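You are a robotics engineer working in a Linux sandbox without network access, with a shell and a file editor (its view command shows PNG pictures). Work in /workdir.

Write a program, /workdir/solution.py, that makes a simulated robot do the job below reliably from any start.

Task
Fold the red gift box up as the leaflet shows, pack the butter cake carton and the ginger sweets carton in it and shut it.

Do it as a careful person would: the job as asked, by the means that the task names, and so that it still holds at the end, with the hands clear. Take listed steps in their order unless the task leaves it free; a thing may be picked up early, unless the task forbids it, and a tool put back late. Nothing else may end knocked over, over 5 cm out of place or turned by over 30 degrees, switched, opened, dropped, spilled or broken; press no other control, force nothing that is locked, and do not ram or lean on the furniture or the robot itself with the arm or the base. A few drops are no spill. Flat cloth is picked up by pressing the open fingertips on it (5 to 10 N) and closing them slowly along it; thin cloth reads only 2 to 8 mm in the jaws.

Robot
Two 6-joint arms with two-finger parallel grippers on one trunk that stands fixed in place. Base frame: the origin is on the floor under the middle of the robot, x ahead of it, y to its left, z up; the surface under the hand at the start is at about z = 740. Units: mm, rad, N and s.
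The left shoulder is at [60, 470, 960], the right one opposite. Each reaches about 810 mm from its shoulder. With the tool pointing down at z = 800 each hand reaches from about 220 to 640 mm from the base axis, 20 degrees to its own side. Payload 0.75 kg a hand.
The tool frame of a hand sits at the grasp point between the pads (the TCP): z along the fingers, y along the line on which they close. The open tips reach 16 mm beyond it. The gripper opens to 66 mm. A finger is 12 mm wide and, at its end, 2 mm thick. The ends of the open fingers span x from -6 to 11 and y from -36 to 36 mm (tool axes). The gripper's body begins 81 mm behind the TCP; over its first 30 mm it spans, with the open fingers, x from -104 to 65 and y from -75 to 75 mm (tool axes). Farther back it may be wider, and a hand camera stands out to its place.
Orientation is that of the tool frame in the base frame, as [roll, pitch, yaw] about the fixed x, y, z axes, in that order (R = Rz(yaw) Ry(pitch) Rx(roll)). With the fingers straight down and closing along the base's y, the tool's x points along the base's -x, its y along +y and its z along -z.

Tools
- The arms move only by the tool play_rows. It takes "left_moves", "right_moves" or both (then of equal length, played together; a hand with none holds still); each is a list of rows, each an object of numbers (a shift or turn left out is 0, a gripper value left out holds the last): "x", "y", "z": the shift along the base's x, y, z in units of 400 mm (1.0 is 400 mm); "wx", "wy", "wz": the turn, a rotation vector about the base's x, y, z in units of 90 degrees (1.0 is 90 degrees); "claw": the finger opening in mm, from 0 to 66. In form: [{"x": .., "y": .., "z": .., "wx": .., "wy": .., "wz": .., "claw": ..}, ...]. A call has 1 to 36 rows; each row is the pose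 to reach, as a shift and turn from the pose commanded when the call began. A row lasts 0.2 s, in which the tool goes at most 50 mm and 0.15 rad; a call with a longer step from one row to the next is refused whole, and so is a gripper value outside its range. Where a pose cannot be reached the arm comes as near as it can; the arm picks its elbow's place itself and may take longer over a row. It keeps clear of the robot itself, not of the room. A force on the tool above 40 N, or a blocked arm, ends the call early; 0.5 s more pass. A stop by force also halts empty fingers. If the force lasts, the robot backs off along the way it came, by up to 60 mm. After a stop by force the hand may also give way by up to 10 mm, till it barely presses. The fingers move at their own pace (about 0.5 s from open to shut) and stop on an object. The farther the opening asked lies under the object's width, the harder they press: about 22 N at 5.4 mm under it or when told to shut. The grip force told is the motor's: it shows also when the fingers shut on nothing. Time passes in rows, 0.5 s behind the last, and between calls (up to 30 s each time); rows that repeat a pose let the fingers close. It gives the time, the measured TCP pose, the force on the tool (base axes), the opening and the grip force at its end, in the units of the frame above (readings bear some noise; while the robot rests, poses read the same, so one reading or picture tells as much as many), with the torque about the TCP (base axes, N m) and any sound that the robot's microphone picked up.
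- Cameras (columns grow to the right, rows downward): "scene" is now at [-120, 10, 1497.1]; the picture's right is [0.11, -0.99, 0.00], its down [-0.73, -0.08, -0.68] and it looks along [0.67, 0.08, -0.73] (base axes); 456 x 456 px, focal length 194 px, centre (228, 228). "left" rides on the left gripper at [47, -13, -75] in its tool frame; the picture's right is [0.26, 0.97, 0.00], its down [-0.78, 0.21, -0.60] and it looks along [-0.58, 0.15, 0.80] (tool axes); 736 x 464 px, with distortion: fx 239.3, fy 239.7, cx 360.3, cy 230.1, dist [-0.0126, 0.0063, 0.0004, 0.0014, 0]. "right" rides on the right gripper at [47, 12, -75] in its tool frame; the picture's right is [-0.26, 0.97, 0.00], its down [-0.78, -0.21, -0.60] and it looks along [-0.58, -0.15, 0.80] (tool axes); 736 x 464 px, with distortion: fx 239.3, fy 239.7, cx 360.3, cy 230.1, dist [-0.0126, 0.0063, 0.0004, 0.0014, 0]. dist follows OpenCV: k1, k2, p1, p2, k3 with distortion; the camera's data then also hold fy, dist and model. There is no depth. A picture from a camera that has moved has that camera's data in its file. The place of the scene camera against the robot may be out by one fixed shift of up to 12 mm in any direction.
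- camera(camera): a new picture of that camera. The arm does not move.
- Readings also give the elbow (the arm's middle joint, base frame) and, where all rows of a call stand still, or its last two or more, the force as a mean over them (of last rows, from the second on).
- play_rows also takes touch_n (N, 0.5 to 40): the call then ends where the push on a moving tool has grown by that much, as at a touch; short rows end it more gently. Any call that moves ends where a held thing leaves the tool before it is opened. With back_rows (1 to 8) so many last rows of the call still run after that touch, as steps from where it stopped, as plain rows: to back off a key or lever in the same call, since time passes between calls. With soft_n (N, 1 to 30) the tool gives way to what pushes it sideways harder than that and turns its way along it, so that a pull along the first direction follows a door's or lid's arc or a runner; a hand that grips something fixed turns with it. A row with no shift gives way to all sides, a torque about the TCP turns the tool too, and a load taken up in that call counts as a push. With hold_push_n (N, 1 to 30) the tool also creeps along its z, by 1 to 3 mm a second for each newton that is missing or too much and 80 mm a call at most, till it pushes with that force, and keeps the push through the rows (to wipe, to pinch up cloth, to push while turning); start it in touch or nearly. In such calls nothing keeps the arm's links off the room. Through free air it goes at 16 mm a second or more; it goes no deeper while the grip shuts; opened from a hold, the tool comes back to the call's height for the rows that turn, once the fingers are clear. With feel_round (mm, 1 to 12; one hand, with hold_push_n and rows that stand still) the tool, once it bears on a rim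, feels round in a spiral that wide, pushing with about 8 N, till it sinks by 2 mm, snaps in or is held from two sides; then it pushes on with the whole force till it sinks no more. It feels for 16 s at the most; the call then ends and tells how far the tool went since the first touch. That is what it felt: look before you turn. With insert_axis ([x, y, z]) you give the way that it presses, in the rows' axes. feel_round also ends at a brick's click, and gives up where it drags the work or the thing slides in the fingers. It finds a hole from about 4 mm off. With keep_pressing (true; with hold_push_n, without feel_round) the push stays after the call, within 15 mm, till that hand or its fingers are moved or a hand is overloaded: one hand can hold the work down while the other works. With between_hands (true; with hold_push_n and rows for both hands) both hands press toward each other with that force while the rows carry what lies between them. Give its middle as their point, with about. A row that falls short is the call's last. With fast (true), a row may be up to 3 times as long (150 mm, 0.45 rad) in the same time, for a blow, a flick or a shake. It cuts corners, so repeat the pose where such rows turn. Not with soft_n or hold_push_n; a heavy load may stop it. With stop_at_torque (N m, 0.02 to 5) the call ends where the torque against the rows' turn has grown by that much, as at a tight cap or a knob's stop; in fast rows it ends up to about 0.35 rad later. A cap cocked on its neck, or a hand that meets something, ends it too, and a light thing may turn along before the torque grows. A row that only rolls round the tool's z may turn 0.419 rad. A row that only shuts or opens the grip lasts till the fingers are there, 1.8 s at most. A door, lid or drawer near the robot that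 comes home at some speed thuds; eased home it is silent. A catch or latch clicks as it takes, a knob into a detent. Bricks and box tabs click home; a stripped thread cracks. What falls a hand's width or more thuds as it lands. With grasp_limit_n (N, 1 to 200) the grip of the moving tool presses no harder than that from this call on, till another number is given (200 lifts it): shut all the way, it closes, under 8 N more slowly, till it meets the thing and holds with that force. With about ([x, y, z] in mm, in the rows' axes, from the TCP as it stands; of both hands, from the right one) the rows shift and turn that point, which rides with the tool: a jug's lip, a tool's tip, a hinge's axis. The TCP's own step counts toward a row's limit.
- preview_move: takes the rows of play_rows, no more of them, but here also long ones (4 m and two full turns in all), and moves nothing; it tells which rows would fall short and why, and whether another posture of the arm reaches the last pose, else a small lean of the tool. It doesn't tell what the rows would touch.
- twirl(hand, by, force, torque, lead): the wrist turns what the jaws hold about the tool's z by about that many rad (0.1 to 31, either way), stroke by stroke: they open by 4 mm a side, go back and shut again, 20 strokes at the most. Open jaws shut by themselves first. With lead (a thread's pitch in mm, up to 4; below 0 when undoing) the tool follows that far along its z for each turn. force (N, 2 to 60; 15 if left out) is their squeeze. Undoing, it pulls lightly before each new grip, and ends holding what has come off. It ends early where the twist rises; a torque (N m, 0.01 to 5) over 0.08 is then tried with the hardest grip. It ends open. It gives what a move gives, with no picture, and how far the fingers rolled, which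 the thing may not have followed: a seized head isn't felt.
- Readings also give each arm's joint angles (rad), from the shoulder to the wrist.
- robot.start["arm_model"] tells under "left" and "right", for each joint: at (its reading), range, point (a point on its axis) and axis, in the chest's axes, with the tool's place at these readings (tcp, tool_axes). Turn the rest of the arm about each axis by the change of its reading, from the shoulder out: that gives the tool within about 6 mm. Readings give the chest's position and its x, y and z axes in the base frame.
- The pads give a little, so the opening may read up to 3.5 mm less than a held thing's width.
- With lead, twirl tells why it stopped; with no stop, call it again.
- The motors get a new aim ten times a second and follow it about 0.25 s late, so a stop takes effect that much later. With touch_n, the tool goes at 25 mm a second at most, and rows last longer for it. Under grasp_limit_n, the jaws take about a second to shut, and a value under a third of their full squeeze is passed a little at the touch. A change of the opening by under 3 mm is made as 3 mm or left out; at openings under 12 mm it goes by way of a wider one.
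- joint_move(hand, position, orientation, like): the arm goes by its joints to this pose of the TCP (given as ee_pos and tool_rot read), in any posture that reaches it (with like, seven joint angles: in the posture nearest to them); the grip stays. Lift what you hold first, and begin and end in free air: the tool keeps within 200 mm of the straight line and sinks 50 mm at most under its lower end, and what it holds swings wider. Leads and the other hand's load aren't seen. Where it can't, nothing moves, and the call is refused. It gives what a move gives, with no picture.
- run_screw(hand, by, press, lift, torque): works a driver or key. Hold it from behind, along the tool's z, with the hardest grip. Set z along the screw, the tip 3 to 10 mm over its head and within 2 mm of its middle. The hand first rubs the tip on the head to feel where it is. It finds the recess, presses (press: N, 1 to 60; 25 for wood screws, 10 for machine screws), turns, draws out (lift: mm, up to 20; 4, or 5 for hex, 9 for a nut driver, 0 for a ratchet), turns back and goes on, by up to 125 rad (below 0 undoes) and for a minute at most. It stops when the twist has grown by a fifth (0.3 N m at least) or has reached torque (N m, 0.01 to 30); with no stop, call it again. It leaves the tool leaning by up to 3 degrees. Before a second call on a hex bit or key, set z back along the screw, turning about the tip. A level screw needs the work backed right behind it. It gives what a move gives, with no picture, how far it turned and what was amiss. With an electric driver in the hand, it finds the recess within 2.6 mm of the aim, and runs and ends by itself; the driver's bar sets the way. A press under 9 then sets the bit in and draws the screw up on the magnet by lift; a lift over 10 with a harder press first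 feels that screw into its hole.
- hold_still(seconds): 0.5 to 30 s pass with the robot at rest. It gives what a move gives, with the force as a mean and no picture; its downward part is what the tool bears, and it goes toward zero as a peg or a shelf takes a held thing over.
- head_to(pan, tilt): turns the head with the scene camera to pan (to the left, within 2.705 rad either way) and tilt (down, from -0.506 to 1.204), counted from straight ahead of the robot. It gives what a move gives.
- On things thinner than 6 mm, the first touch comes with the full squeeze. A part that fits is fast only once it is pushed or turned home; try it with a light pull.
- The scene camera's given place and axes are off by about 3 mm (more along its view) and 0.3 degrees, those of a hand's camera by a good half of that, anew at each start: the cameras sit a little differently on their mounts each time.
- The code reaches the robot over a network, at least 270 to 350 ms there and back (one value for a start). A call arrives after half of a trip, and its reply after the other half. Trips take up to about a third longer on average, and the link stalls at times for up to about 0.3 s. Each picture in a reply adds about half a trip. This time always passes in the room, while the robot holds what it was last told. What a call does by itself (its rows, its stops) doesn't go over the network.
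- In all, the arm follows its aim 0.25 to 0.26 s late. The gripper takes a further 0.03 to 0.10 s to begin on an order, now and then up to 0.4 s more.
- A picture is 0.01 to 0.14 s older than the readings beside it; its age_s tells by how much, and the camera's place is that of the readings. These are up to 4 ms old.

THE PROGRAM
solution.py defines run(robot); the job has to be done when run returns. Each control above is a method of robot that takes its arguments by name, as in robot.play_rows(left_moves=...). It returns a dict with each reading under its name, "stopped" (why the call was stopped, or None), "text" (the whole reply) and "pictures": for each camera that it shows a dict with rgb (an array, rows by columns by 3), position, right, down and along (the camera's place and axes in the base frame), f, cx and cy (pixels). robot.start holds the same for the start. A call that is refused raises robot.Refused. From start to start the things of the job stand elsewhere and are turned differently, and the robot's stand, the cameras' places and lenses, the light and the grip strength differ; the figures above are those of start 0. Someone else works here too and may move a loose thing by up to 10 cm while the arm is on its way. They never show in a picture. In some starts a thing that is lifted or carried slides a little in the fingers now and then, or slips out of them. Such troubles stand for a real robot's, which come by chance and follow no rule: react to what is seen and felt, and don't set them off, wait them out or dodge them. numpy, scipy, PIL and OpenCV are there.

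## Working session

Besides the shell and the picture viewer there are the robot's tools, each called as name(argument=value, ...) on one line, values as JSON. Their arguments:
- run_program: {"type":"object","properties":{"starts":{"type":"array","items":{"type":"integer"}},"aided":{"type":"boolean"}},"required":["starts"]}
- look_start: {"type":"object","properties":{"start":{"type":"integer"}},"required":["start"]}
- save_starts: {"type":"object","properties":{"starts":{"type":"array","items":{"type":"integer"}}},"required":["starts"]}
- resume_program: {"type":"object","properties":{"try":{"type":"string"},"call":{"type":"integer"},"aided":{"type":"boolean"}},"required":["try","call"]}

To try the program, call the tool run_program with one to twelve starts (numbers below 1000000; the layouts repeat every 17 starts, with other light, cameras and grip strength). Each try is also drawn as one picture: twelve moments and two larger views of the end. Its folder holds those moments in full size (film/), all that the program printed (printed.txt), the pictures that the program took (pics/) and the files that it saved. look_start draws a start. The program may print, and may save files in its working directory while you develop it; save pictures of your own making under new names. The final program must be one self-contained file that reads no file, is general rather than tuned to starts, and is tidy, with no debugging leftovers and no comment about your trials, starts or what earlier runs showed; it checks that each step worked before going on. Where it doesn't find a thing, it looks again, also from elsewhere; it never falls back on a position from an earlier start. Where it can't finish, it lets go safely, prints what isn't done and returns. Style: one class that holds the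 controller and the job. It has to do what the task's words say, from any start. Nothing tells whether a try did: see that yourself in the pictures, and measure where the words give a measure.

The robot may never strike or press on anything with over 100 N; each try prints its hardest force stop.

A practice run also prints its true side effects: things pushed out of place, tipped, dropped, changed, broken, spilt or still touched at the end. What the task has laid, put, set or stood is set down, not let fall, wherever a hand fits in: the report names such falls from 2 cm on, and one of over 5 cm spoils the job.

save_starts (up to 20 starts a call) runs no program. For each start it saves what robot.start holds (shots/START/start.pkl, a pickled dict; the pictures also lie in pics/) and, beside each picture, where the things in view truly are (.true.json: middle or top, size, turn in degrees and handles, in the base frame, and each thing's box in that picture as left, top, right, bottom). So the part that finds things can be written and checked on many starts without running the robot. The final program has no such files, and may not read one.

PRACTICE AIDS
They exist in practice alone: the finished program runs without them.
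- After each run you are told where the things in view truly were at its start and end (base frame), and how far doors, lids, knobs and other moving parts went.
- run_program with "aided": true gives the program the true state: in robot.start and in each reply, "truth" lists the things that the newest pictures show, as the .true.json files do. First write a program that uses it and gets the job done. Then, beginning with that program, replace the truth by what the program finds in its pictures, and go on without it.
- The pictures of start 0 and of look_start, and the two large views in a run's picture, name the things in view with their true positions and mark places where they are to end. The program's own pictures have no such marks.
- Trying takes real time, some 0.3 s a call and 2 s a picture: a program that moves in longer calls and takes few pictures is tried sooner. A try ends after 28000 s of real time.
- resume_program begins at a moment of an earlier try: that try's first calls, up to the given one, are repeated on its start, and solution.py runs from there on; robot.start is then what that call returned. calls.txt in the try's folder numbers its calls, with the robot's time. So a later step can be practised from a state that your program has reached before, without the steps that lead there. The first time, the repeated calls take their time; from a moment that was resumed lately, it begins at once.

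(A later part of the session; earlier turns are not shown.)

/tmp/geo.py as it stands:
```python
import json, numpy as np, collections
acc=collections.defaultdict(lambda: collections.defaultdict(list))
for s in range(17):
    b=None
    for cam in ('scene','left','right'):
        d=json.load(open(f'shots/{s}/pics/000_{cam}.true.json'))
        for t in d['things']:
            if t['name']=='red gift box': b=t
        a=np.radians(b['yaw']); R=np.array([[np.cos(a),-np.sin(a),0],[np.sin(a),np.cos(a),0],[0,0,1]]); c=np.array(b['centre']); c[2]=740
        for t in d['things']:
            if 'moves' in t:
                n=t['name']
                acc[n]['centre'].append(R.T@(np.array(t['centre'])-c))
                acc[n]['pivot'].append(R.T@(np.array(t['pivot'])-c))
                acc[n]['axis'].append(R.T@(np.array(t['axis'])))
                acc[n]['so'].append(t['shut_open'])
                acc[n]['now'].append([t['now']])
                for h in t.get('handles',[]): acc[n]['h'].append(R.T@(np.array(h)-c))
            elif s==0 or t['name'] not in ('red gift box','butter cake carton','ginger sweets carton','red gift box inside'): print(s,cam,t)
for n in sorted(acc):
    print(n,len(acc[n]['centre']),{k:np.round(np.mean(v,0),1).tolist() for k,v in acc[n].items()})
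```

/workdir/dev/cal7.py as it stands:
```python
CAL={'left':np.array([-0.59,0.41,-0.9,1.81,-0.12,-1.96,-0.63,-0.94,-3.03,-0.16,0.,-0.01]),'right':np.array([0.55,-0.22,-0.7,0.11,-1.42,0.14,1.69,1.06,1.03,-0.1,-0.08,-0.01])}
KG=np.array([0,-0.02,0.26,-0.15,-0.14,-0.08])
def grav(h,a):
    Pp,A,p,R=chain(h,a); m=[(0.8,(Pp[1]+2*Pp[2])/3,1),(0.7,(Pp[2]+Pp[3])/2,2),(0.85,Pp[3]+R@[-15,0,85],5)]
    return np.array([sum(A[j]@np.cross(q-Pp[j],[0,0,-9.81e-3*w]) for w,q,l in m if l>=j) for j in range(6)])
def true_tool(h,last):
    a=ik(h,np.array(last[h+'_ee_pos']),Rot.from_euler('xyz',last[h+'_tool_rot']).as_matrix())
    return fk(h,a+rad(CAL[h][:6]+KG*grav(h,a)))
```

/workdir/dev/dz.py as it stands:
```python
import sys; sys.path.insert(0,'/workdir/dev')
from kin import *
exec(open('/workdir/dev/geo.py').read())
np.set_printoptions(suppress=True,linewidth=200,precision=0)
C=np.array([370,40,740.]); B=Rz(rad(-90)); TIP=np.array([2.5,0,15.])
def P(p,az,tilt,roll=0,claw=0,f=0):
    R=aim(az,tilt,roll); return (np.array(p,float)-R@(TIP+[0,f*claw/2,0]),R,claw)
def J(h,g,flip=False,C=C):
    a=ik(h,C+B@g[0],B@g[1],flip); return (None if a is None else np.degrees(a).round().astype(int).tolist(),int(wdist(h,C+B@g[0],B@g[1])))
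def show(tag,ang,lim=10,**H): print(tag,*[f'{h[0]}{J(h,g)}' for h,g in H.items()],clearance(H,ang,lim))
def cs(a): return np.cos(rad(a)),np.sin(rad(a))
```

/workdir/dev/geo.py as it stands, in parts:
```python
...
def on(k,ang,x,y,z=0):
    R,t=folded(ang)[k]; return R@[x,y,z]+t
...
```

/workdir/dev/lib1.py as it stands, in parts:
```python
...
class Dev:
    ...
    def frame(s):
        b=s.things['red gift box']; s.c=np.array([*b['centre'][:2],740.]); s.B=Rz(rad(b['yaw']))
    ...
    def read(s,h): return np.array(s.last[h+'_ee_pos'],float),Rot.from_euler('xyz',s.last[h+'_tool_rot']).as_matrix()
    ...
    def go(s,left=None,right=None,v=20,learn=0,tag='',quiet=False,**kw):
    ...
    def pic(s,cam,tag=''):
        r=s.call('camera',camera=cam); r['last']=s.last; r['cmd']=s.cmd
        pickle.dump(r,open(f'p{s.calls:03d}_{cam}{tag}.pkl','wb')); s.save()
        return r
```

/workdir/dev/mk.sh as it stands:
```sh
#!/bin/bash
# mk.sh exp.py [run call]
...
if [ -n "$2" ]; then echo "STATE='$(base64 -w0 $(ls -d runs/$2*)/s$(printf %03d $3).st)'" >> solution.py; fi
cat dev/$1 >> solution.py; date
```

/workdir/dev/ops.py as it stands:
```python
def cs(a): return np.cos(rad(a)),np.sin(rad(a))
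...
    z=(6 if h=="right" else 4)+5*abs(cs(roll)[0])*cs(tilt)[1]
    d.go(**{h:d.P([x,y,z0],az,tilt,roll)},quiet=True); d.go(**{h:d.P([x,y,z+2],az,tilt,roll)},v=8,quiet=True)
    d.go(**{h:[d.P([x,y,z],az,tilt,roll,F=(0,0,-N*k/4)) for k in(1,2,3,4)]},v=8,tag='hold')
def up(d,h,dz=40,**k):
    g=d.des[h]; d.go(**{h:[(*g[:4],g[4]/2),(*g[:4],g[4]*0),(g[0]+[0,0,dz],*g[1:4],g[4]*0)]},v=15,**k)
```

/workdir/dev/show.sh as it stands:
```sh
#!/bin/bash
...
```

View /tmp/a.png

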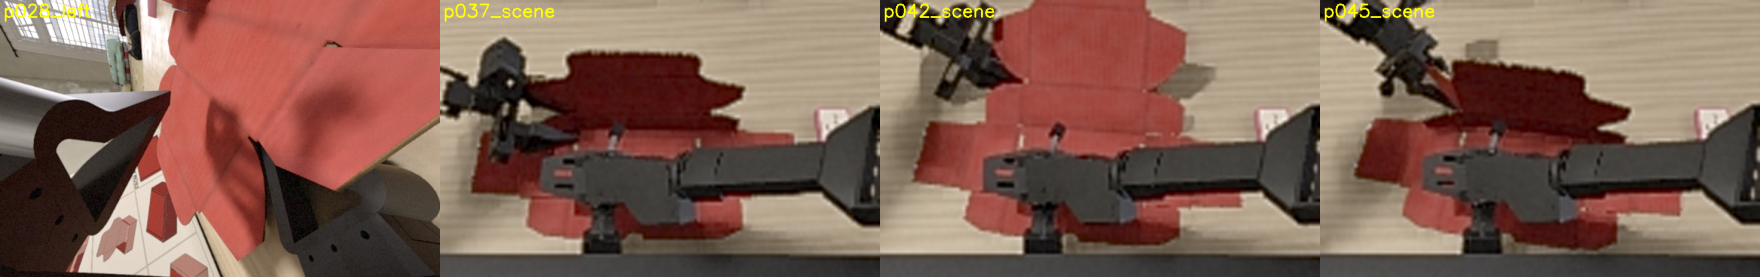

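```bash
cd /workdir && cat > /tmp/w.py <<'E'
exec(open('/workdir/dev/dz.py').read())
H=P([-25,-25,9],100,35,-170)
K=np.array([(10,0,60,-90),(30,0,64,-60),(60,-12,68,-25),(80,-28,68,-8),(100,-40,66,0),(122,-50,62,0),(150,-55,55,0),(170,-55,47,0)])
for th,az,t,r in K:
    a={'B':th}; show(th,a,5,left=P(on('B',a,-75,105,-2-4*(th>130)),az,t,r,66,1),**({'right':H} if th<125 else {}))
E
python3 /tmp/w.py | sed 's/r([^)]*) //; s/r.f.\/[a-z]* [0-9]*, //g'
```

```text
10 l([-24, 49, 92, -86, 52, 42], 462) l.f+/B 0, l.f+/lbe 0, l.f+/lw 5, hands 105
30 l([-24, 46, 98, -93, 55, 79], 438) l.f+/B 0, l.f+/L 3, l.f+/lbe 0, l.f+/lw 0, hands 90
60 l([-22, 47, 97, -84, 67, 116], 442) l.f+/B 0, l.f+/L 0, l.f+/lbe 1, l.f+/lw 0, hands 69
80 l([-21, 51, 87, -70, 78, 130], 478) l.f+/B 0, l.f+/L 4, l.f+/lw 5, hands 75
100 l([-22, 54, 79, -61, 86, 136], 502) l.f+/B 0, hands 80
122 l([-24, 56, 75, -53, 89, 137], 515) l.f+/B 0, r.cam/L 4, hands 73
150 l([-27, 54, 77, -46, 86, 138], 509) l.f+/B 2
170 l([-29, 50, 82, -42, 77, 137], 493) l.f+/B 1
```

```bash
cd /workdir && cat > dev/e12.py <<'E'
def run(robot):
    d=Dev(robot); P=d.P
    d.go(left=P([-77,111,1.5],0,60,-90,66,1),tag='relax')
    up(d,'right',12); hold(d,'right',-25,-25,100,35,-170,z0=20); d.frame()
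    K=np.array([(10,0,60,-90),(30,0,64,-60),(60,-12,68,-25),(80,-30,68,-8),(100,-40,66,0),(122,-50,62,0),(150,-55,55,0),(170,-55,47,0)])
    def W(a,N=1,x=-75,c=66): return P(on('B',{'B':a},x,105,-np.interp(a,[100,150],[2,6])),*[np.interp(a,K[:,0],K[:,i]) for i in(1,2,3)],c,1,F=np.array([0,-cs(a)[1],cs(a)[0]])*(2+a/35)*N)
    d.go(left=[W(10),W(20),W(30)],v=6,tag=30)
    d.go(left=[W(45),W(60),W(80)],v=8,tag=80)
    d.go(left=[W(80,c=c) for c in(40,20,13,13,13)],tag='flatten'); d.pic('scene')
    d.go(left=[W(80,c=c) for c in(40,66)],tag='open')
    d.go(left=[W(90),W(105)],v=6,tag=105)
    d.go(left=[W(122)],v=6,tag=122)
    d.pic('scene')
    d.go(left=W(122)[:4]+(d.B@[0,-3,-7],),tag='press')
    up(d,'right',12); d.go(right=[P([30,-35,30],105,35,-170),P([200,-35,50],130,30,-140)],tag='holder off')
    d.go(left=[W(135),W(150)],v=5,tag=150)
    d.pic('scene')
    d.go(left=[W(160),W(170)],v=5,tag=170)
    d.pic('scene')
    d.go(left=[W(a,0) for a in(150,125,100,75)],v=9,tag='back')
    d.go(left=W(75,0,-160),v=15,tag='out')
    d.pic('scene')
E
dev/mk.sh e12.py 020 28 && python3 dev/fake.py
```

```text
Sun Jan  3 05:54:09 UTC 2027
near singular right [ 338. -165.  834.] [ 50.  13. 130. -53.   7. -77.]
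ok
```

resume_program(try="020_start7", call=28, aided=true)

```text
start 7: the program ran to its end; ended at 54 s after 5 calls; force stops 0; side effects: month box is still touched; month box back is still touched; month box left back ear is still touched; picture: runs/021_start7/film.png
truly, at the start (base frame, mm): red gift box middle [339.0, 1.0, 741.0], turned -92.0 degrees; butter cake carton middle [371.0, 411.0, 750.0], turned -48.0 degrees; red gift box inside top [343.0, 1.0, 743.0], turned -92.0 degrees; ginger sweets carton middle [403.0, -257.0, 749.0], turned -180.0 degrees; red gift box right outer wall middle [334.0, -124.0, 741.0], turned to -0.0 degrees (shut 90.0, open 0.0); red gift box right wall top middle [333.0, -158.0, 741.0], turned to 0.0 degrees (shut 90.0, open 0.0); red gift box right back ear middle [421.0, -117.0, 741.0], turned to 0.0 degrees (shut 90.0, open 0.0); red gift box right front ear middle [248.0, -110.0, 741.0], turned to -0.0 degrees (shut 90.0, open 0.0); red gift box right inner wall middle [331.0, -193.0, 741.0], turned to 0.0 degrees (shut 90.0, open 0.0); red gift box back wall middle [427.0, -2.0, 741.0], turned to -0.0 degrees (shut 90.0, open 0.0); red gift box front wall middle [251.0, 5.0, 741.0], turned to 0.0 degrees (shut 90.0, open 0.0); red gift box left outer wall middle [344.0, 126.0, 741.0], turned to -0.0 degrees (shut 90.0, open 0.0); red gift box left wall top middle [345.0, 161.0, 741.0], turned to 0.0 degrees (shut 90.0, open 0.0); red gift box left inner wall middle [346.0, 195.0, 741.0], turned to 0.0 degrees (shut 90.0, open 0.0); red gift box left front ear middle [257.0, 120.0, 741.0], turned to -0.0 degrees (shut 90.0, open 0.0); red gift box right lid wing middle [510.0, -111.0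, 741.0], turned to 0.0 degrees (shut 90.0, open 0.0)
truly, at the end (base frame, mm): red gift box middle [369.0, 36.0, 743.0], turned -92.0 degrees; butter cake carton middle [371.0, 411.0, 750.0], turned -48.0 degrees; red gift box inside top [373.0, 35.0, 744.0], turned -92.0 degrees; ginger sweets carton middle [403.0, -257.0, 749.0], turned -180.0 degrees; red gift box left back ear middle [457.0, 146.0, 758.0], turned to 25.4 degrees (shut 90.0, open 0.0); red gift box front wall middle [281.0, 38.0, 742.0], turned to 1.4 degrees (shut 90.0, open 0.0); red gift box left lid wing middle [546.0, 136.0, 755.0], turned to 0.0 degrees (shut 90.0, open 0.0); red gift box back wall middle [457.0, 33.0, 747.0], turned to 4.4 degrees (shut 90.0, open 0.0); red gift box lid middle [543.0, 31.0, 755.0], turned to -0.2 degrees (shut 90.0, open 0.0); red gift box left front ear middle [285.0, 153.0, 742.0], turned to 0.0 degrees (shut 90.0, open 0.0); red gift box left outer wall middle [372.0, 161.0, 743.0], turned to 0.2 degrees (shut 90.0, open 0.0); red gift box left wall top middle [373.0, 195.0, 743.0], turned to 0.1 degrees (shut 90.0, open 0.0); red gift box right front ear middle [279.0, -77.0, 742.0], turned to 1.4 degrees (shut 90.0, open 0.0); red gift box right outer wall middle [365.0, -89.0, 743.0], turned to 0.7 degrees (shut 90.0, open 0.0); red gift box tuck flap middle [625.0, 28.0, 763.0], turned to -0.0 degrees (shut 90.0, open 0.0); red gift box left inner wall middle [374.0, 230.0, 743.0], turned to -0.0 degrees (shut 90.0, open 0.0)
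truly, parts that move: red gift box right outer wall turns from 90 (shut) to 0 (open) degrees: -0 at the start, -0 to 2 on the way, 0.7 at the end; red gift box right wall top turns from 90 (shut) to 0 (open) degrees: 0 at the start, 0 to 0.2 on the way, 0.2 at the end; red gift box right back ear turns from 90 (shut) to 0 (open) degrees: 0 at the start, 0 to 1.7 on the way, 1.7 at the end; red gift box right front ear turns from 90 (shut) to 0 (open) degrees: -0 at the start, -0 to 1.8 on the way, 1.4 at the end; red gift box right inner wall turns from 90 (shut) to 0 (open) degrees: 0 at the start, 0 to 0 on the way, -0 at the end; red gift box back wall turns from 90 (shut) to 0 (open) degrees: -0 at the start, -0 to 10.1 on the way, 4.4 at the end; red gift box front wall turns from 90 (shut) to 0 (open) degrees: 0 at the start, 0 to 1.4 on the way, 1.4 at the end; red gift box left outer wall turns from 90 (shut) to 0 (open) degrees: -0 at the start, -0 to 0.2 on the way, 0.2 at the end
```

```bash
cd /workdir && dev/show.sh 5 360
```

```text
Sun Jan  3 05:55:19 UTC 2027
runs/021_start7
29 relax L [-76.8 111.4   1.6] e [0.2 0.4 0.1] F [-2 -8  6] | [0 1 1] -91 t0 B=10 lbe=27
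30  R [32.  39.9 11.1] e [ 2.  -2.1 -7.6] F [-12   8  -6] | [ 2 -2  5] -91 t2 B=1 rfe=2 lbe=22 rbe=2 ro=2
!! ["right hand out of reach, approached as far as the arm can: row 4 (row 4: the arm would meet the robot's body; short by 7.0 mm and 0.017 rad)"]
```

View /tmp/a.png

```text
The path /tmp/a.png does not exist. Please provide a valid path.
```

```bash
cd /workdir && ls . dev runs && cat dev/kin.py dev/geo.py
```

```text
.:
dev
pics
runs
shots
solution.py
start0

dev:
ba.py
ba2.py
cal7.py
cam.py
dz.py
e1.py
e10.py
e11.py
e12.py
e2.py
e3.py
e4.py
e5.py
e6.py
e7.py
e8.py
e9.py
fake.py
flat.py
geo.py
kin.py
lag.py
lib0.py
lib1.py
mk.sh
ops.py
sheet.py
show.sh

runs:
002_start0
003_start0
004_start7
005_start7
006_start7
007_start7
008_start7
009_start7
010_start7
011_start7
012_start13
012_start4
012_start7
013_start7
014_start7
015_start7
016_start7
017_start7
018_start7
019_start7
020_start7
021_start7
import numpy as np
from scipy.spatial.transform import Rotation as Rot
def Rz(a):
    c,s=np.cos(a),np.sin(a); return np.array([[c,-s,0],[s,c,0],[0,0,1.]])
def Ry(a):
    c,s=np.cos(a),np.sin(a); return np.array([[c,0,s],[0,1.,0],[-s,0,c]])
def Rx(a):
    c,s=np.cos(a),np.sin(a); return np.array([[1.,0,0],[0,c,-s],[0,s,c]])
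rad=np.radians
SIGN={'left':-1,'right':1}
SH={'left':np.array([60,470,960.]),'right':np.array([60,-470,960.])}
LO=np.array([-3.054,-1.815,0.035,-3.054,-1.8326,-3.054]); HI=np.array([3.054,1.2217,3.1067,3.054,2.199,3.054])
DOWN=np.diag([-1.,1,-1])
def signed(h,q):
    s=SIGN[h]; return np.array([s*q[0],q[1],q[3],s*q[4],q[5],s*q[6]])
def chain(h,a):
    """points, axes of six joints, tcp, R"""
    P=[];A=[];p=SH[h].copy();R=np.eye(3)
    P.append(p);A.append(R[:,2]);R=R@Rz(a[0])
    P.append(p);A.append(R[:,1]);R=R@Ry(a[1]);p=p+R@[59.55,0,300]
    P.append(p);A.append(R[:,1]);R=R@Ry(a[2]);p=p+R@[0,0,300]
    P.append(p);A.append(R[:,2]);R=R@Rz(a[3])
    P.append(p);A.append(R[:,1]);R=R@Ry(a[4])
    P.append(p);A.append(R[:,2]);R=R@Rz(a[5]);p=p+R@[0,0,199.74]
    return np.array(P),np.array(A),p,R
def fk(h,a): return chain(h,a)[2:]
def ik(h,p,R,flip=False):
    w=np.asarray(p,float)-R[:,2]*199.74-SH[h]
    a0=np.arctan2(w[1],w[0]); r=np.hypot(w[0],w[1]); d=np.hypot(r,w[2])
    L1=np.hypot(59.55,300); off=np.arctan2(59.55,300)
    c=(d*d-L1*L1-9e4)/(2*L1*300)
    if abs(c)>1: return None
    e=np.arccos(c)
    a1=np.arctan2(r,w[2])-np.arctan2(300*np.sin(e),L1+300*c)-off; a2=e+off
    M=(Rz(a0)@Ry(a1+a2)).T@R
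    a4=np.arccos(np.clip(M[2,2],-1,1)); a3=np.arctan2(M[1,2],M[0,2]); a5=np.arctan2(M[2,1],-M[2,0])
    a=np.array([a0,a1,a2,a3,a4,a5])
    if flip: a[3:]=[a3-np.sign(a3)*np.pi,-a4,a5-np.sign(a5)*np.pi]
    return a
def wdist(h,p,R): return np.linalg.norm(np.asarray(p,float)-R[:,2]*199.74-SH[h])
def aim(az,tilt,roll=0):
    """fingers point down, leaned by tilt toward azimuth az; camera underneath at roll 0"""
    return Rz(rad(az))@Ry(-rad(tilt))@DOWN@Rz(rad(roll))
def rotvec(R): return Rot.from_matrix(R).as_rotvec()
def rotmat(v): return Rot.from_rotvec(v).as_matrix()
def _mir(h): return h+[(-x,y) for x,y in h[::-1]]
def _panels():
    P={'base':(None,(0,0),0,_mir([(93.3,-56.5),(93.3,56.5)])),
       'F':('base',(0,-1),56.5,_mir([(4,-109.3),(9,-113.2),(11,-119.5),(90,-119.5),(90,-56.5)])),
       'B':('base',(0,1),56.5,_mir([(90,56.5),(90,119.6)])),
       'L':('B',(0,1),119.6,_mir([(82,119.6),(82,229.6)])),
       'T':('L',(0,1),229.6,_mir([(76.8,229.6),(76.8,267.4),(70.4,278),(59.4,283.6)]))}
    ear=[(90,58),(137,58),(141.8,63),(141.8,101),(117,115),(90,116.8)]
    for n,s in(('l',-1),('r',1)):
        f=lambda pts,t=1:[(s*x,t*y) for x,y in pts][::s*t]
        P[n+'fe']=('F',(s,0),90,f(ear,-1)); P[n+'be']=('B',(s,0),90,f(ear))
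        P[n+'o']=('base',(s,0),93.3,f([(93.3,-56.6),(156.3,-56.6),(156.3,56.6),(93.3,56.6)]))
        P[n+'t']=(n+'o',(s,0),156.3,f([(156.3,-53.4),(163.1,-53.4),(163.1,53.4),(156.3,53.4)]))
        P[n+'i']=(n+'t',(s,0),163.1,f([(163.1,-53.4),(223.4,-50.5),(223.4,50.5),(163.1,53.4)]))
        P[n+'w']=('L',(s,0),82,f([(82,122.5),(90,123.3),(100.3,127.1),(114.5,138.7),(126.1,153.7),(135,167.8),(135,202.3),(82,221)]))
    return {k:(p,np.array([*d,0.]),r,np.array(o,float)) for k,(p,d,r,o) in P.items()}
PANELS=_panels()
def folded(ang):
    T={'base':(np.eye(3),np.array([0,0,1.5]))}
    for k,(p,d,r,o) in PANELS.items():
        if p:
            R=rotmat(np.cross(d,[0,0,1.])*rad(ang.get(k,0))); A,t=T[p]; T[k]=(A@R,t+A@(d*r-R@(d*r)))
    return T
def on(k,ang,x,y,z=0):
    R,t=folded(ang)[k]; return R@[x,y,z]+t
def _block(x,y,z,step=9):
    g=np.stack(np.meshgrid(*[np.linspace(a,b,int(abs(b-a)/step)+2) for a,b in(x,y,z)],indexing='ij'),-1); m=np.ones(g.shape[:3],bool); m[1:-1,1:-1,1:-1]=False
    return g[m]
def hand_pts(h,claw):
    out={}
    for s,n in((1,'f+'),(-1,'f-')):
        out[n]=np.vstack([_block((np.interp(d,[0,65,90],[-2.5,-30,-35]),np.interp(d,[0,65,90],[8.5,24,25])),(s*(claw/2+.08*min(d,40)),s*(claw/2+np.interp(d,[0,48,70],[1,21,26]))),(15-d,15-d),5) for d in np.arange(0,91,3.)])
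    c=12*SIGN[h]
    out['rail']=_block((-35,25),(-72,72),(-100,-75)); out['motor']=_block((-35,30),(-32,32),(-215,-100))
    out['cam']=_block((36,66),(c-16,c+16),(-100,-68)); out['d405']=np.vstack([_block((-110,-60),(-21,21),(-140,-95)),_block((-60,-35),(-15,15),(-135,-110))])
    return out
def poly_dist(o,q):
    a=o;e=np.roll(o,-1,0)-o; w=q[:,None,:2]-a; t=np.clip((w*e).sum(-1)/(e*e).sum(-1),0,1); d=np.linalg.norm(w-t[...,None]*e,axis=-1).min(1)
    y0=w[...,1];y1=y0-e[:,1]; cr=((y0>0)!=(y1>0))&((w[...,0]*e[:,1]-w[...,1]*e[:,0])*np.sign(e[:,1])<0)
    d[cr.sum(1)%2==1]=0
    return np.hypot(d,np.maximum(abs(q[:,2])-1.5,0))
def clearance(hands,ang,lim=10):
    """hands: {h:(p,R,claw)} in box frame"""
    from scipy.spatial import cKDTree
    T=folded(ang); out=[]; al={}
    for h,(p,R,claw) in hands.items():
        H={n:q@R.T+p for n,q in hand_pts(h,claw).items()}; al[h]=np.vstack(list(H.values()))
        for n,q in H.items():
            if q[:,2].min()<lim: out.append(f'{h[0]}.{n}/table {q[:,2].min():.0f}')
            for k,(A,t) in T.items():
                d=poly_dist(PANELS[k][3],(q-t)@A).min()
                if d<lim: out.append(f'{h[0]}.{n}/{k} {d:.0f}')
    if len(al)==2: out.append('hands %.0f'%cKDTree(al['left']).query(al['right'])[0].min())
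    return ', '.join(out)
```

```bash
cd /workdir && cat dev/lib1.py dev/ops.py dev/cal7.py dev/e12.py dev/mk.sh dev/show.sh dev/fake.py dev/dz.py
```

```text
import pickle, json, time, base64
np.set_printoptions(suppress=True,linewidth=200,precision=1)
HANDS=('left','right'); BAND=rad([.19,1.04,.48,.22,.22,.24]); TIP=np.array([2.5,0,15.])
SHORT={'front wall':'F','back wall':'B','lid':'L','tuck flap':'T','left front ear':'lfe','right front ear':'rfe','left back ear':'lbe','right back ear':'rbe','left outer wall':'lo','left wall top':'lt','left inner wall':'li','right outer wall':'ro','right wall top':'rt','right inner wall':'ri','left lid wing':'lw','right lid wing':'rw'}
STATE=None
def log(*a):
    with open('log.txt','a') as f: print(*a,file=f)
class Dev:
    def __init__(s, robot):
        s.robot=robot; s.last=robot.start; s.calls=0; s.n=0; s.ang={}; s.things={}
        if STATE: s.__dict__.update(pickle.loads(base64.b64decode(STATE)))
        else:
            s.cmd={h:s.read(h) for h in HANDS}; s.des={h:(*s.true(h),66.) for h in HANDS}
            s.slack={h:np.zeros(6) for h in HANDS}; s.bias={h:np.zeros(6) for h in HANDS}
            s.q={h:s.joints(h)+s.err(h,s.joints(h)) for h in HANDS}
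            s.note(robot.start); s.frame()
            for h in HANDS: s.jump(h,s.des[h])
    def note(s,r):
        for t in r.get('truth',[]):
            n=t['name'].replace('red gift box ','')
            if n in SHORT: s.ang[SHORT[n]]=t['now']
            s.things[n]=t
        s.seen=[SHORT[t['name'][13:]] for t in r.get('truth',[]) if 'now' in t]
    def frame(s):
        b=s.things['red gift box']; s.c=np.array([*b['centre'][:2],740.]); s.B=Rz(rad(b['yaw']))
    def call(s,name,**kw):
        r=getattr(s.robot,name)(**kw); s.calls+=1; s.note(r)
        if 'left_ee_pos' in r: s.last={k:v for k,v in r.items() if k!='pictures'}
        return r
    def save(s): pickle.dump({k:v for k,v in s.__dict__.items() if k!='robot'},open(f's{s.calls:03d}.st','wb'))
    def read(s,h): return np.array(s.last[h+'_ee_pos'],float),Rot.from_euler('xyz',s.last[h+'_tool_rot']).as_matrix()
    def near(s,h,p,R,q):
        c=[ik(h,p,R,f) for f in (0,1)]
        assert c[0] is not None and wdist(h,p,R)<602,('reach',h,p,wdist(h,p,R))
        for a in c: a[3:]+=np.round((q-a)[3:]/(2*np.pi))*2*np.pi
        return min(c,key=lambda a:abs(a-q).sum())
    def joints(s,h): return s.near(h,*s.read(h),signed(h,s.last[h+'_joint angles']))
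    def err(s,h,a): return rad(CAL[h][:6]+KG*grav(h,a))
    def order(s,h,q): return q-s.err(h,q)+BAND*s.slack[h]-rad([0,1.15,-.24,0,-.04,0]+grav(h,q)*[0,0,.2,.43,.38,.2])
    def give(s,h,q,F):
        Pp,A,p,R=chain(h,q); return np.cross(A,p+R@TIP-Pp)@F/1000/[90,180,270,90,70,25]
    def true(s,h):
        a=s.joints(h); return fk(h,a+s.err(h,a))
    def P(s,p,az,tilt,roll=0,claw=0,f=0,F=(0,0,0)):
        """pose from box frame point for finger f (0 middle, +-1 finger at +-y)"""
        R=s.B@aim(az,tilt,roll); o=TIP+[0,f*claw/2,0]
        return (s.c+s.B@np.array(p,float)-R@o,R,claw,o,s.B@np.array(F,float))
    def tip(s,h,o=TIP):
        p,R=s.true(h); return s.B.T@(p+R@o-s.c)
    def go(s,left=None,right=None,v=20,learn=0,tag='',quiet=False,**kw):
        W={h:([g] if isinstance(g,tuple) else list(g)) for h,g in(('left',left),('right',right)) if g is not None}
        m=max(map(len,W.values())); W={h:[s.des[h]]+w+[w[-1]]*(m-len(w)) for h,w in W.items()}
        path={h:[] for h in W}
        for k in range(m):
            n=1
            for h,w in W.items():
                a,b=w[k],w[k+1]; ang=np.linalg.norm(rotvec(b[1]@a[1].T))
                n=max(n,int(np.ceil(np.linalg.norm(b[0]-a[0])/v-1e-6)),int(np.ceil(ang/min(.09,v/100))))
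            for h,w in W.items():
                a,b=w[k],w[k+1]; o=b[3] if len(b)>3 else TIP; r=rotvec(b[1]@a[1].T)
                for f in np.arange(1,n+1)/n:
                    R=rotmat(r*f)@a[1]; path[h].append(((a[0]+a[1]@o)*(1-f)+(b[0]+b[1]@o)*f-R@o,R,a[2]*(1-f)+b[2]*f,(a[4] if len(a)>4 else 0)*(1-f)+(b[4] if len(b)>4 else np.zeros(3))*f))
        cm={h:[] for h in W}
        for h in W:
            for p,R,c,F in path[h]:
                q=s.near(h,p,R,s.q[h])
                assert (q>LO).all() and (q<HI).all(),('limit',h,np.degrees(q))
                if abs(q-s.q[h]).max()>.4: log('fast joint',h,np.degrees(q))
                s.slack[h]=np.clip(s.slack[h]+(q-s.q[h])/rad(.2),-1,1); s.q[h]=q
                pc,Rc=fk(h,s.order(h,q)+s.give(h,q,F))
                cm[h].append((pc-s.bias[h][:3],Rc@rotmat(-s.bias[h][3:]),c))
            s.des[h]=W[h][-1]
        N=len(cm[h])
        for i in range(0,N,36):
            args={}
            for h in W:
                p0,R0=s.cmd[h]
                args[h+'_moves']=[dict(zip(('x','y','z','wx','wy','wz','claw'),map(float,np.r_[(p-p0)/400,rotvec(R@R0.T)/(np.pi/2),min(66,c)]))) for p,R,c in cm[h][i:i+36]]
                s.cmd[h]=cm[h][i:i+36][-1][:2]
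            r=s.call('play_rows',**args,**kw)
            extra=[l for l in r['text'].split('\n') if not l.startswith(('left_','right_','time','chest','head','left joints','right joints'))]
            extra=[l for l in extra if not l.startswith('stops so far')]
            if extra: log('!!',extra)
            if r['stopped'] or 'out of reach' in r['text']: raise SystemExit
        out=[]
        for h in W:
            p,R=s.true(h); d=s.des[h]; o=d[3] if len(d)>3 else TIP
            e=np.r_[p-d[0],rotvec(d[1].T@R)]
            if learn: s.bias[h]+=learn*e
            out+=[h[0].upper(),s.tip(h,o),'e',s.B.T@(p+R@o-d[0]-d[1]@o),'F',(s.B.T@s.last[h+'_contact_force']).round().astype(int)]
        if not quiet: log(s.calls,tag,*out,s.state())
        s.save(); return r
    def jump(s,h,g,flip=False):
        q=ik(h,g[0],g[1],flip); s.slack[h]=np.clip(s.slack[h]+(q-s.q[h])/rad(.2),-1,1); s.q[h]=q; s.bias[h]=np.zeros(6)
        qc=s.order(h,q); p,R=fk(h,qc); k=SIGN[h]; t=s.last['time']
        r=s.call('joint_move',hand=h,position=p.tolist(),orientation=Rot.from_matrix(R).as_euler('xyz').tolist(),like=[k*qc[0],qc[1],0.,qc[2],k*qc[3],qc[4],k*qc[5]])
        s.cmd[h]=(p,R); s.des[h]=(g[0],g[1],s.des[h][2])
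        0 and log(s.calls,'jump',h,round(s.last['time']-t,1),np.degrees(s.joints(h)-qc).round(2).tolist(),s.slack[h],[l for l in r['text'].split('\n') if not l.startswith(('left','right','time','chest','head'))]); s.save()
    def state(s):
        b=s.things['red gift box']
        return '| %s %d t%d '%((s.B.T@(b['centre']-s.c)).round().astype(int),b['yaw'],b['tilt'])+' '.join(f'{k}={s.ang[k]:.0f}' for k in SHORT.values() if k in s.seen and abs(s.ang[k])>.5)
    def settle(s,n=2,**kw):
        s.go(**kw,learn=.8,quiet=True)
        for i in range(n): s.go(**{h:s.des[h] for h in HANDS if h in kw},learn=.6,quiet=i<n-1)
    def wait(s,t): s.call('hold_still',seconds=t); log(s.calls,'wait',t,s.state()); s.save()
    def pic(s,cam,tag=''):
        r=s.call('camera',camera=cam); r['last']=s.last; r['cmd']=s.cmd
        pickle.dump(r,open(f'p{s.calls:03d}_{cam}{tag}.pkl','wb')); s.save()
        return r
def cs(a): return np.cos(rad(a)),np.sin(rad(a))
def hold(d,h,x,y,az,tilt=35,roll=0,z0=30,N=10):
    z=(6 if h=="right" else 4)+5*abs(cs(roll)[0])*cs(tilt)[1]
    d.go(**{h:d.P([x,y,z0],az,tilt,roll)},quiet=True); d.go(**{h:d.P([x,y,z+2],az,tilt,roll)},v=8,quiet=True)
    d.go(**{h:[d.P([x,y,z],az,tilt,roll,F=(0,0,-N*k/4)) for k in(1,2,3,4)]},v=8,tag='hold')
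def up(d,h,dz=40,**k):
    g=d.des[h]; d.go(**{h:[(*g[:4],g[4]/2),(*g[:4],g[4]*0),(g[0]+[0,0,dz],*g[1:4],g[4]*0)]},v=15,**k)
CAL={'left':np.array([-0.59,0.41,-0.9,1.81,-0.12,-1.96,-0.63,-0.94,-3.03,-0.16,0.,-0.01]),'right':np.array([0.55,-0.22,-0.7,0.11,-1.42,0.14,1.69,1.06,1.03,-0.1,-0.08,-0.01])}
KG=np.array([0,-0.02,0.26,-0.15,-0.14,-0.08])
def grav(h,a):
    Pp,A,p,R=chain(h,a); m=[(0.8,(Pp[1]+2*Pp[2])/3,1),(0.7,(Pp[2]+Pp[3])/2,2),(0.85,Pp[3]+R@[-15,0,85],5)]
    return np.array([sum(A[j]@np.cross(q-Pp[j],[0,0,-9.81e-3*w]) for w,q,l in m if l>=j) for j in range(6)])
def true_tool(h,last):
    a=ik(h,np.array(last[h+'_ee_pos']),Rot.from_euler('xyz',last[h+'_tool_rot']).as_matrix())
    return fk(h,a+rad(CAL[h][:6]+KG*grav(h,a)))
def run(robot):
    d=Dev(robot); P=d.P
    d.go(left=P([-77,111,1.5],0,60,-90,66,1),tag='relax')
    up(d,'right',12); hold(d,'right',-25,-25,100,35,-170,z0=20); d.frame()
    K=np.array([(10,0,60,-90),(30,0,64,-60),(60,-12,68,-25),(80,-30,68,-8),(100,-40,66,0),(122,-50,62,0),(150,-55,55,0),(170,-55,47,0)])
    def W(a,N=1,x=-75,c=66): return P(on('B',{'B':a},x,105,-np.interp(a,[100,150],[2,6])),*[np.interp(a,K[:,0],K[:,i]) for i in(1,2,3)],c,1,F=np.array([0,-cs(a)[1],cs(a)[0]])*(2+a/35)*N)
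    d.go(left=[W(10),W(20),W(30)],v=6,tag=30)
    d.go(left=[W(45),W(60),W(80)],v=8,tag=80)
    d.go(left=[W(80,c=c) for c in(40,20,13,13,13)],tag='flatten'); d.pic('scene')
    d.go(left=[W(80,c=c) for c in(40,66)],tag='open')
    d.go(left=[W(90),W(105)],v=6,tag=105)
    d.go(left=[W(122)],v=6,tag=122)
    d.pic('scene')
    d.go(left=W(122)[:4]+(d.B@[0,-3,-7],),tag='press')
    up(d,'right',12); d.go(right=[P([30,-35,30],105,35,-170),P([200,-35,50],130,30,-140)],tag='holder off')
    d.go(left=[W(135),W(150)],v=5,tag=150)
    d.pic('scene')
    d.go(left=[W(160),W(170)],v=5,tag=170)
    d.pic('scene')
    d.go(left=[W(a,0) for a in(150,125,100,75)],v=9,tag='back')
    d.go(left=W(75,0,-160),v=15,tag='out')
    d.pic('scene')
#!/bin/bash
# mk.sh exp.py [run call]
cd /workdir; cat dev/kin.py dev/geo.py dev/cal7.py dev/lib1.py dev/ops.py > solution.py
if [ -n "$2" ]; then echo "STATE='$(base64 -w0 $(ls -d runs/$2*)/s$(printf %03d $3).st)'" >> solution.py; fi
cat dev/$1 >> solution.py; date
#!/bin/bash
cd /workdir; rm -f /tmp/a.png; date; R=$(ls -d runs/* | tail -1); echo $R; cat $R/log.txt; tail -5 $R/printed.txt 2>/dev/null; python3 dev/sheet.py ${R:5:3} 'p*' ${1:-3} ${2:-600} 2>/dev/null
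import sys,pickle,os,numpy as np
sys.path.insert(0,'/workdir'); os.makedirs('/tmp/fake',exist_ok=True); os.chdir('/tmp/fake'); open('log.txt','w')
import solution as S
class R:
    Refused=ValueError
    def __init__(s):
        import json
        s.start=pickle.load(open('/workdir/shots/7/start.pkl','rb')); s.start['truth']=json.load(open('/workdir/shots/7/pics/000_scene.true.json'))['things']
        s.r=dict(s.start); s.r['text']='time'
        if S.STATE: s.r.update(pickle.loads(S.base64.b64decode(S.STATE))['last'])
    def play_rows(s,**kw):
        s.r=dict(s.r)
        for h in('left','right'):
            if h+'_moves' not in kw: continue
            p0=np.array(s.r[h+'_ee_pos']);R0=S.Rot.from_euler('xyz',s.r[h+'_tool_rot']).as_matrix(); pp,RR=p0,R0; q=S.signed(h,s.r[h+'_joint angles']); lo=99
            for r in kw[h+'_moves']:
                p=p0+400*np.array([r['x'],r['y'],r['z']]);Rr=S.rotmat(np.pi/2*np.array([r['wx'],r['wy'],r['wz']]))@R0
                assert np.linalg.norm(p-pp)<50 and np.linalg.norm(S.rotvec(Rr@RR.T))<.15,(np.linalg.norm(p-pp),np.linalg.norm(S.rotvec(Rr@RR.T)))
                pp,RR=p,Rr; q=S.Dev.near(None,h,p,Rr,q); lo=min(lo,abs(q[4]))
            if lo<.2: print('near singular',h,p.round(),np.degrees(q).round())
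            g=S.SIGN[h]; s.r[h+'_ee_pos']=p;s.r[h+'_tool_rot']=S.Rot.from_matrix(Rr).as_euler('xyz'); s.r[h+'_joint angles']=[g*q[0],q[1],0,q[2],g*q[3],q[4],g*q[5]]
        return s.r
    def joint_move(s,hand,position,orientation,like):
        s.r=dict(s.r); s.r[hand+'_ee_pos']=position; s.r[hand+'_tool_rot']=orientation; s.r[hand+'_joint angles']=like; return s.r
    def __getattr__(s,n): return lambda **k:dict(s.r)
S.run(R()); print('ok')
import sys; sys.path.insert(0,'/workdir/dev')
from kin import *
exec(open('/workdir/dev/geo.py').read())
np.set_printoptions(suppress=True,linewidth=200,precision=0)
C=np.array([370,40,740.]); B=Rz(rad(-90)); TIP=np.array([2.5,0,15.])
def P(p,az,tilt,roll=0,claw=0,f=0):
    R=aim(az,tilt,roll); return (np.array(p,float)-R@(TIP+[0,f*claw/2,0]),R,claw)
def J(h,g,flip=False,C=C):
    a=ik(h,C+B@g[0],B@g[1],flip); return (None if a is None else np.degrees(a).round().astype(int).tolist(),int(wdist(h,C+B@g[0],B@g[1])))
def show(tag,ang,lim=10,**H): print(tag,*[f'{h[0]}{J(h,g)}' for h,g in H.items()],clearance(H,ang,lim))
def cs(a): return np.cos(rad(a)),np.sin(rad(a))
```

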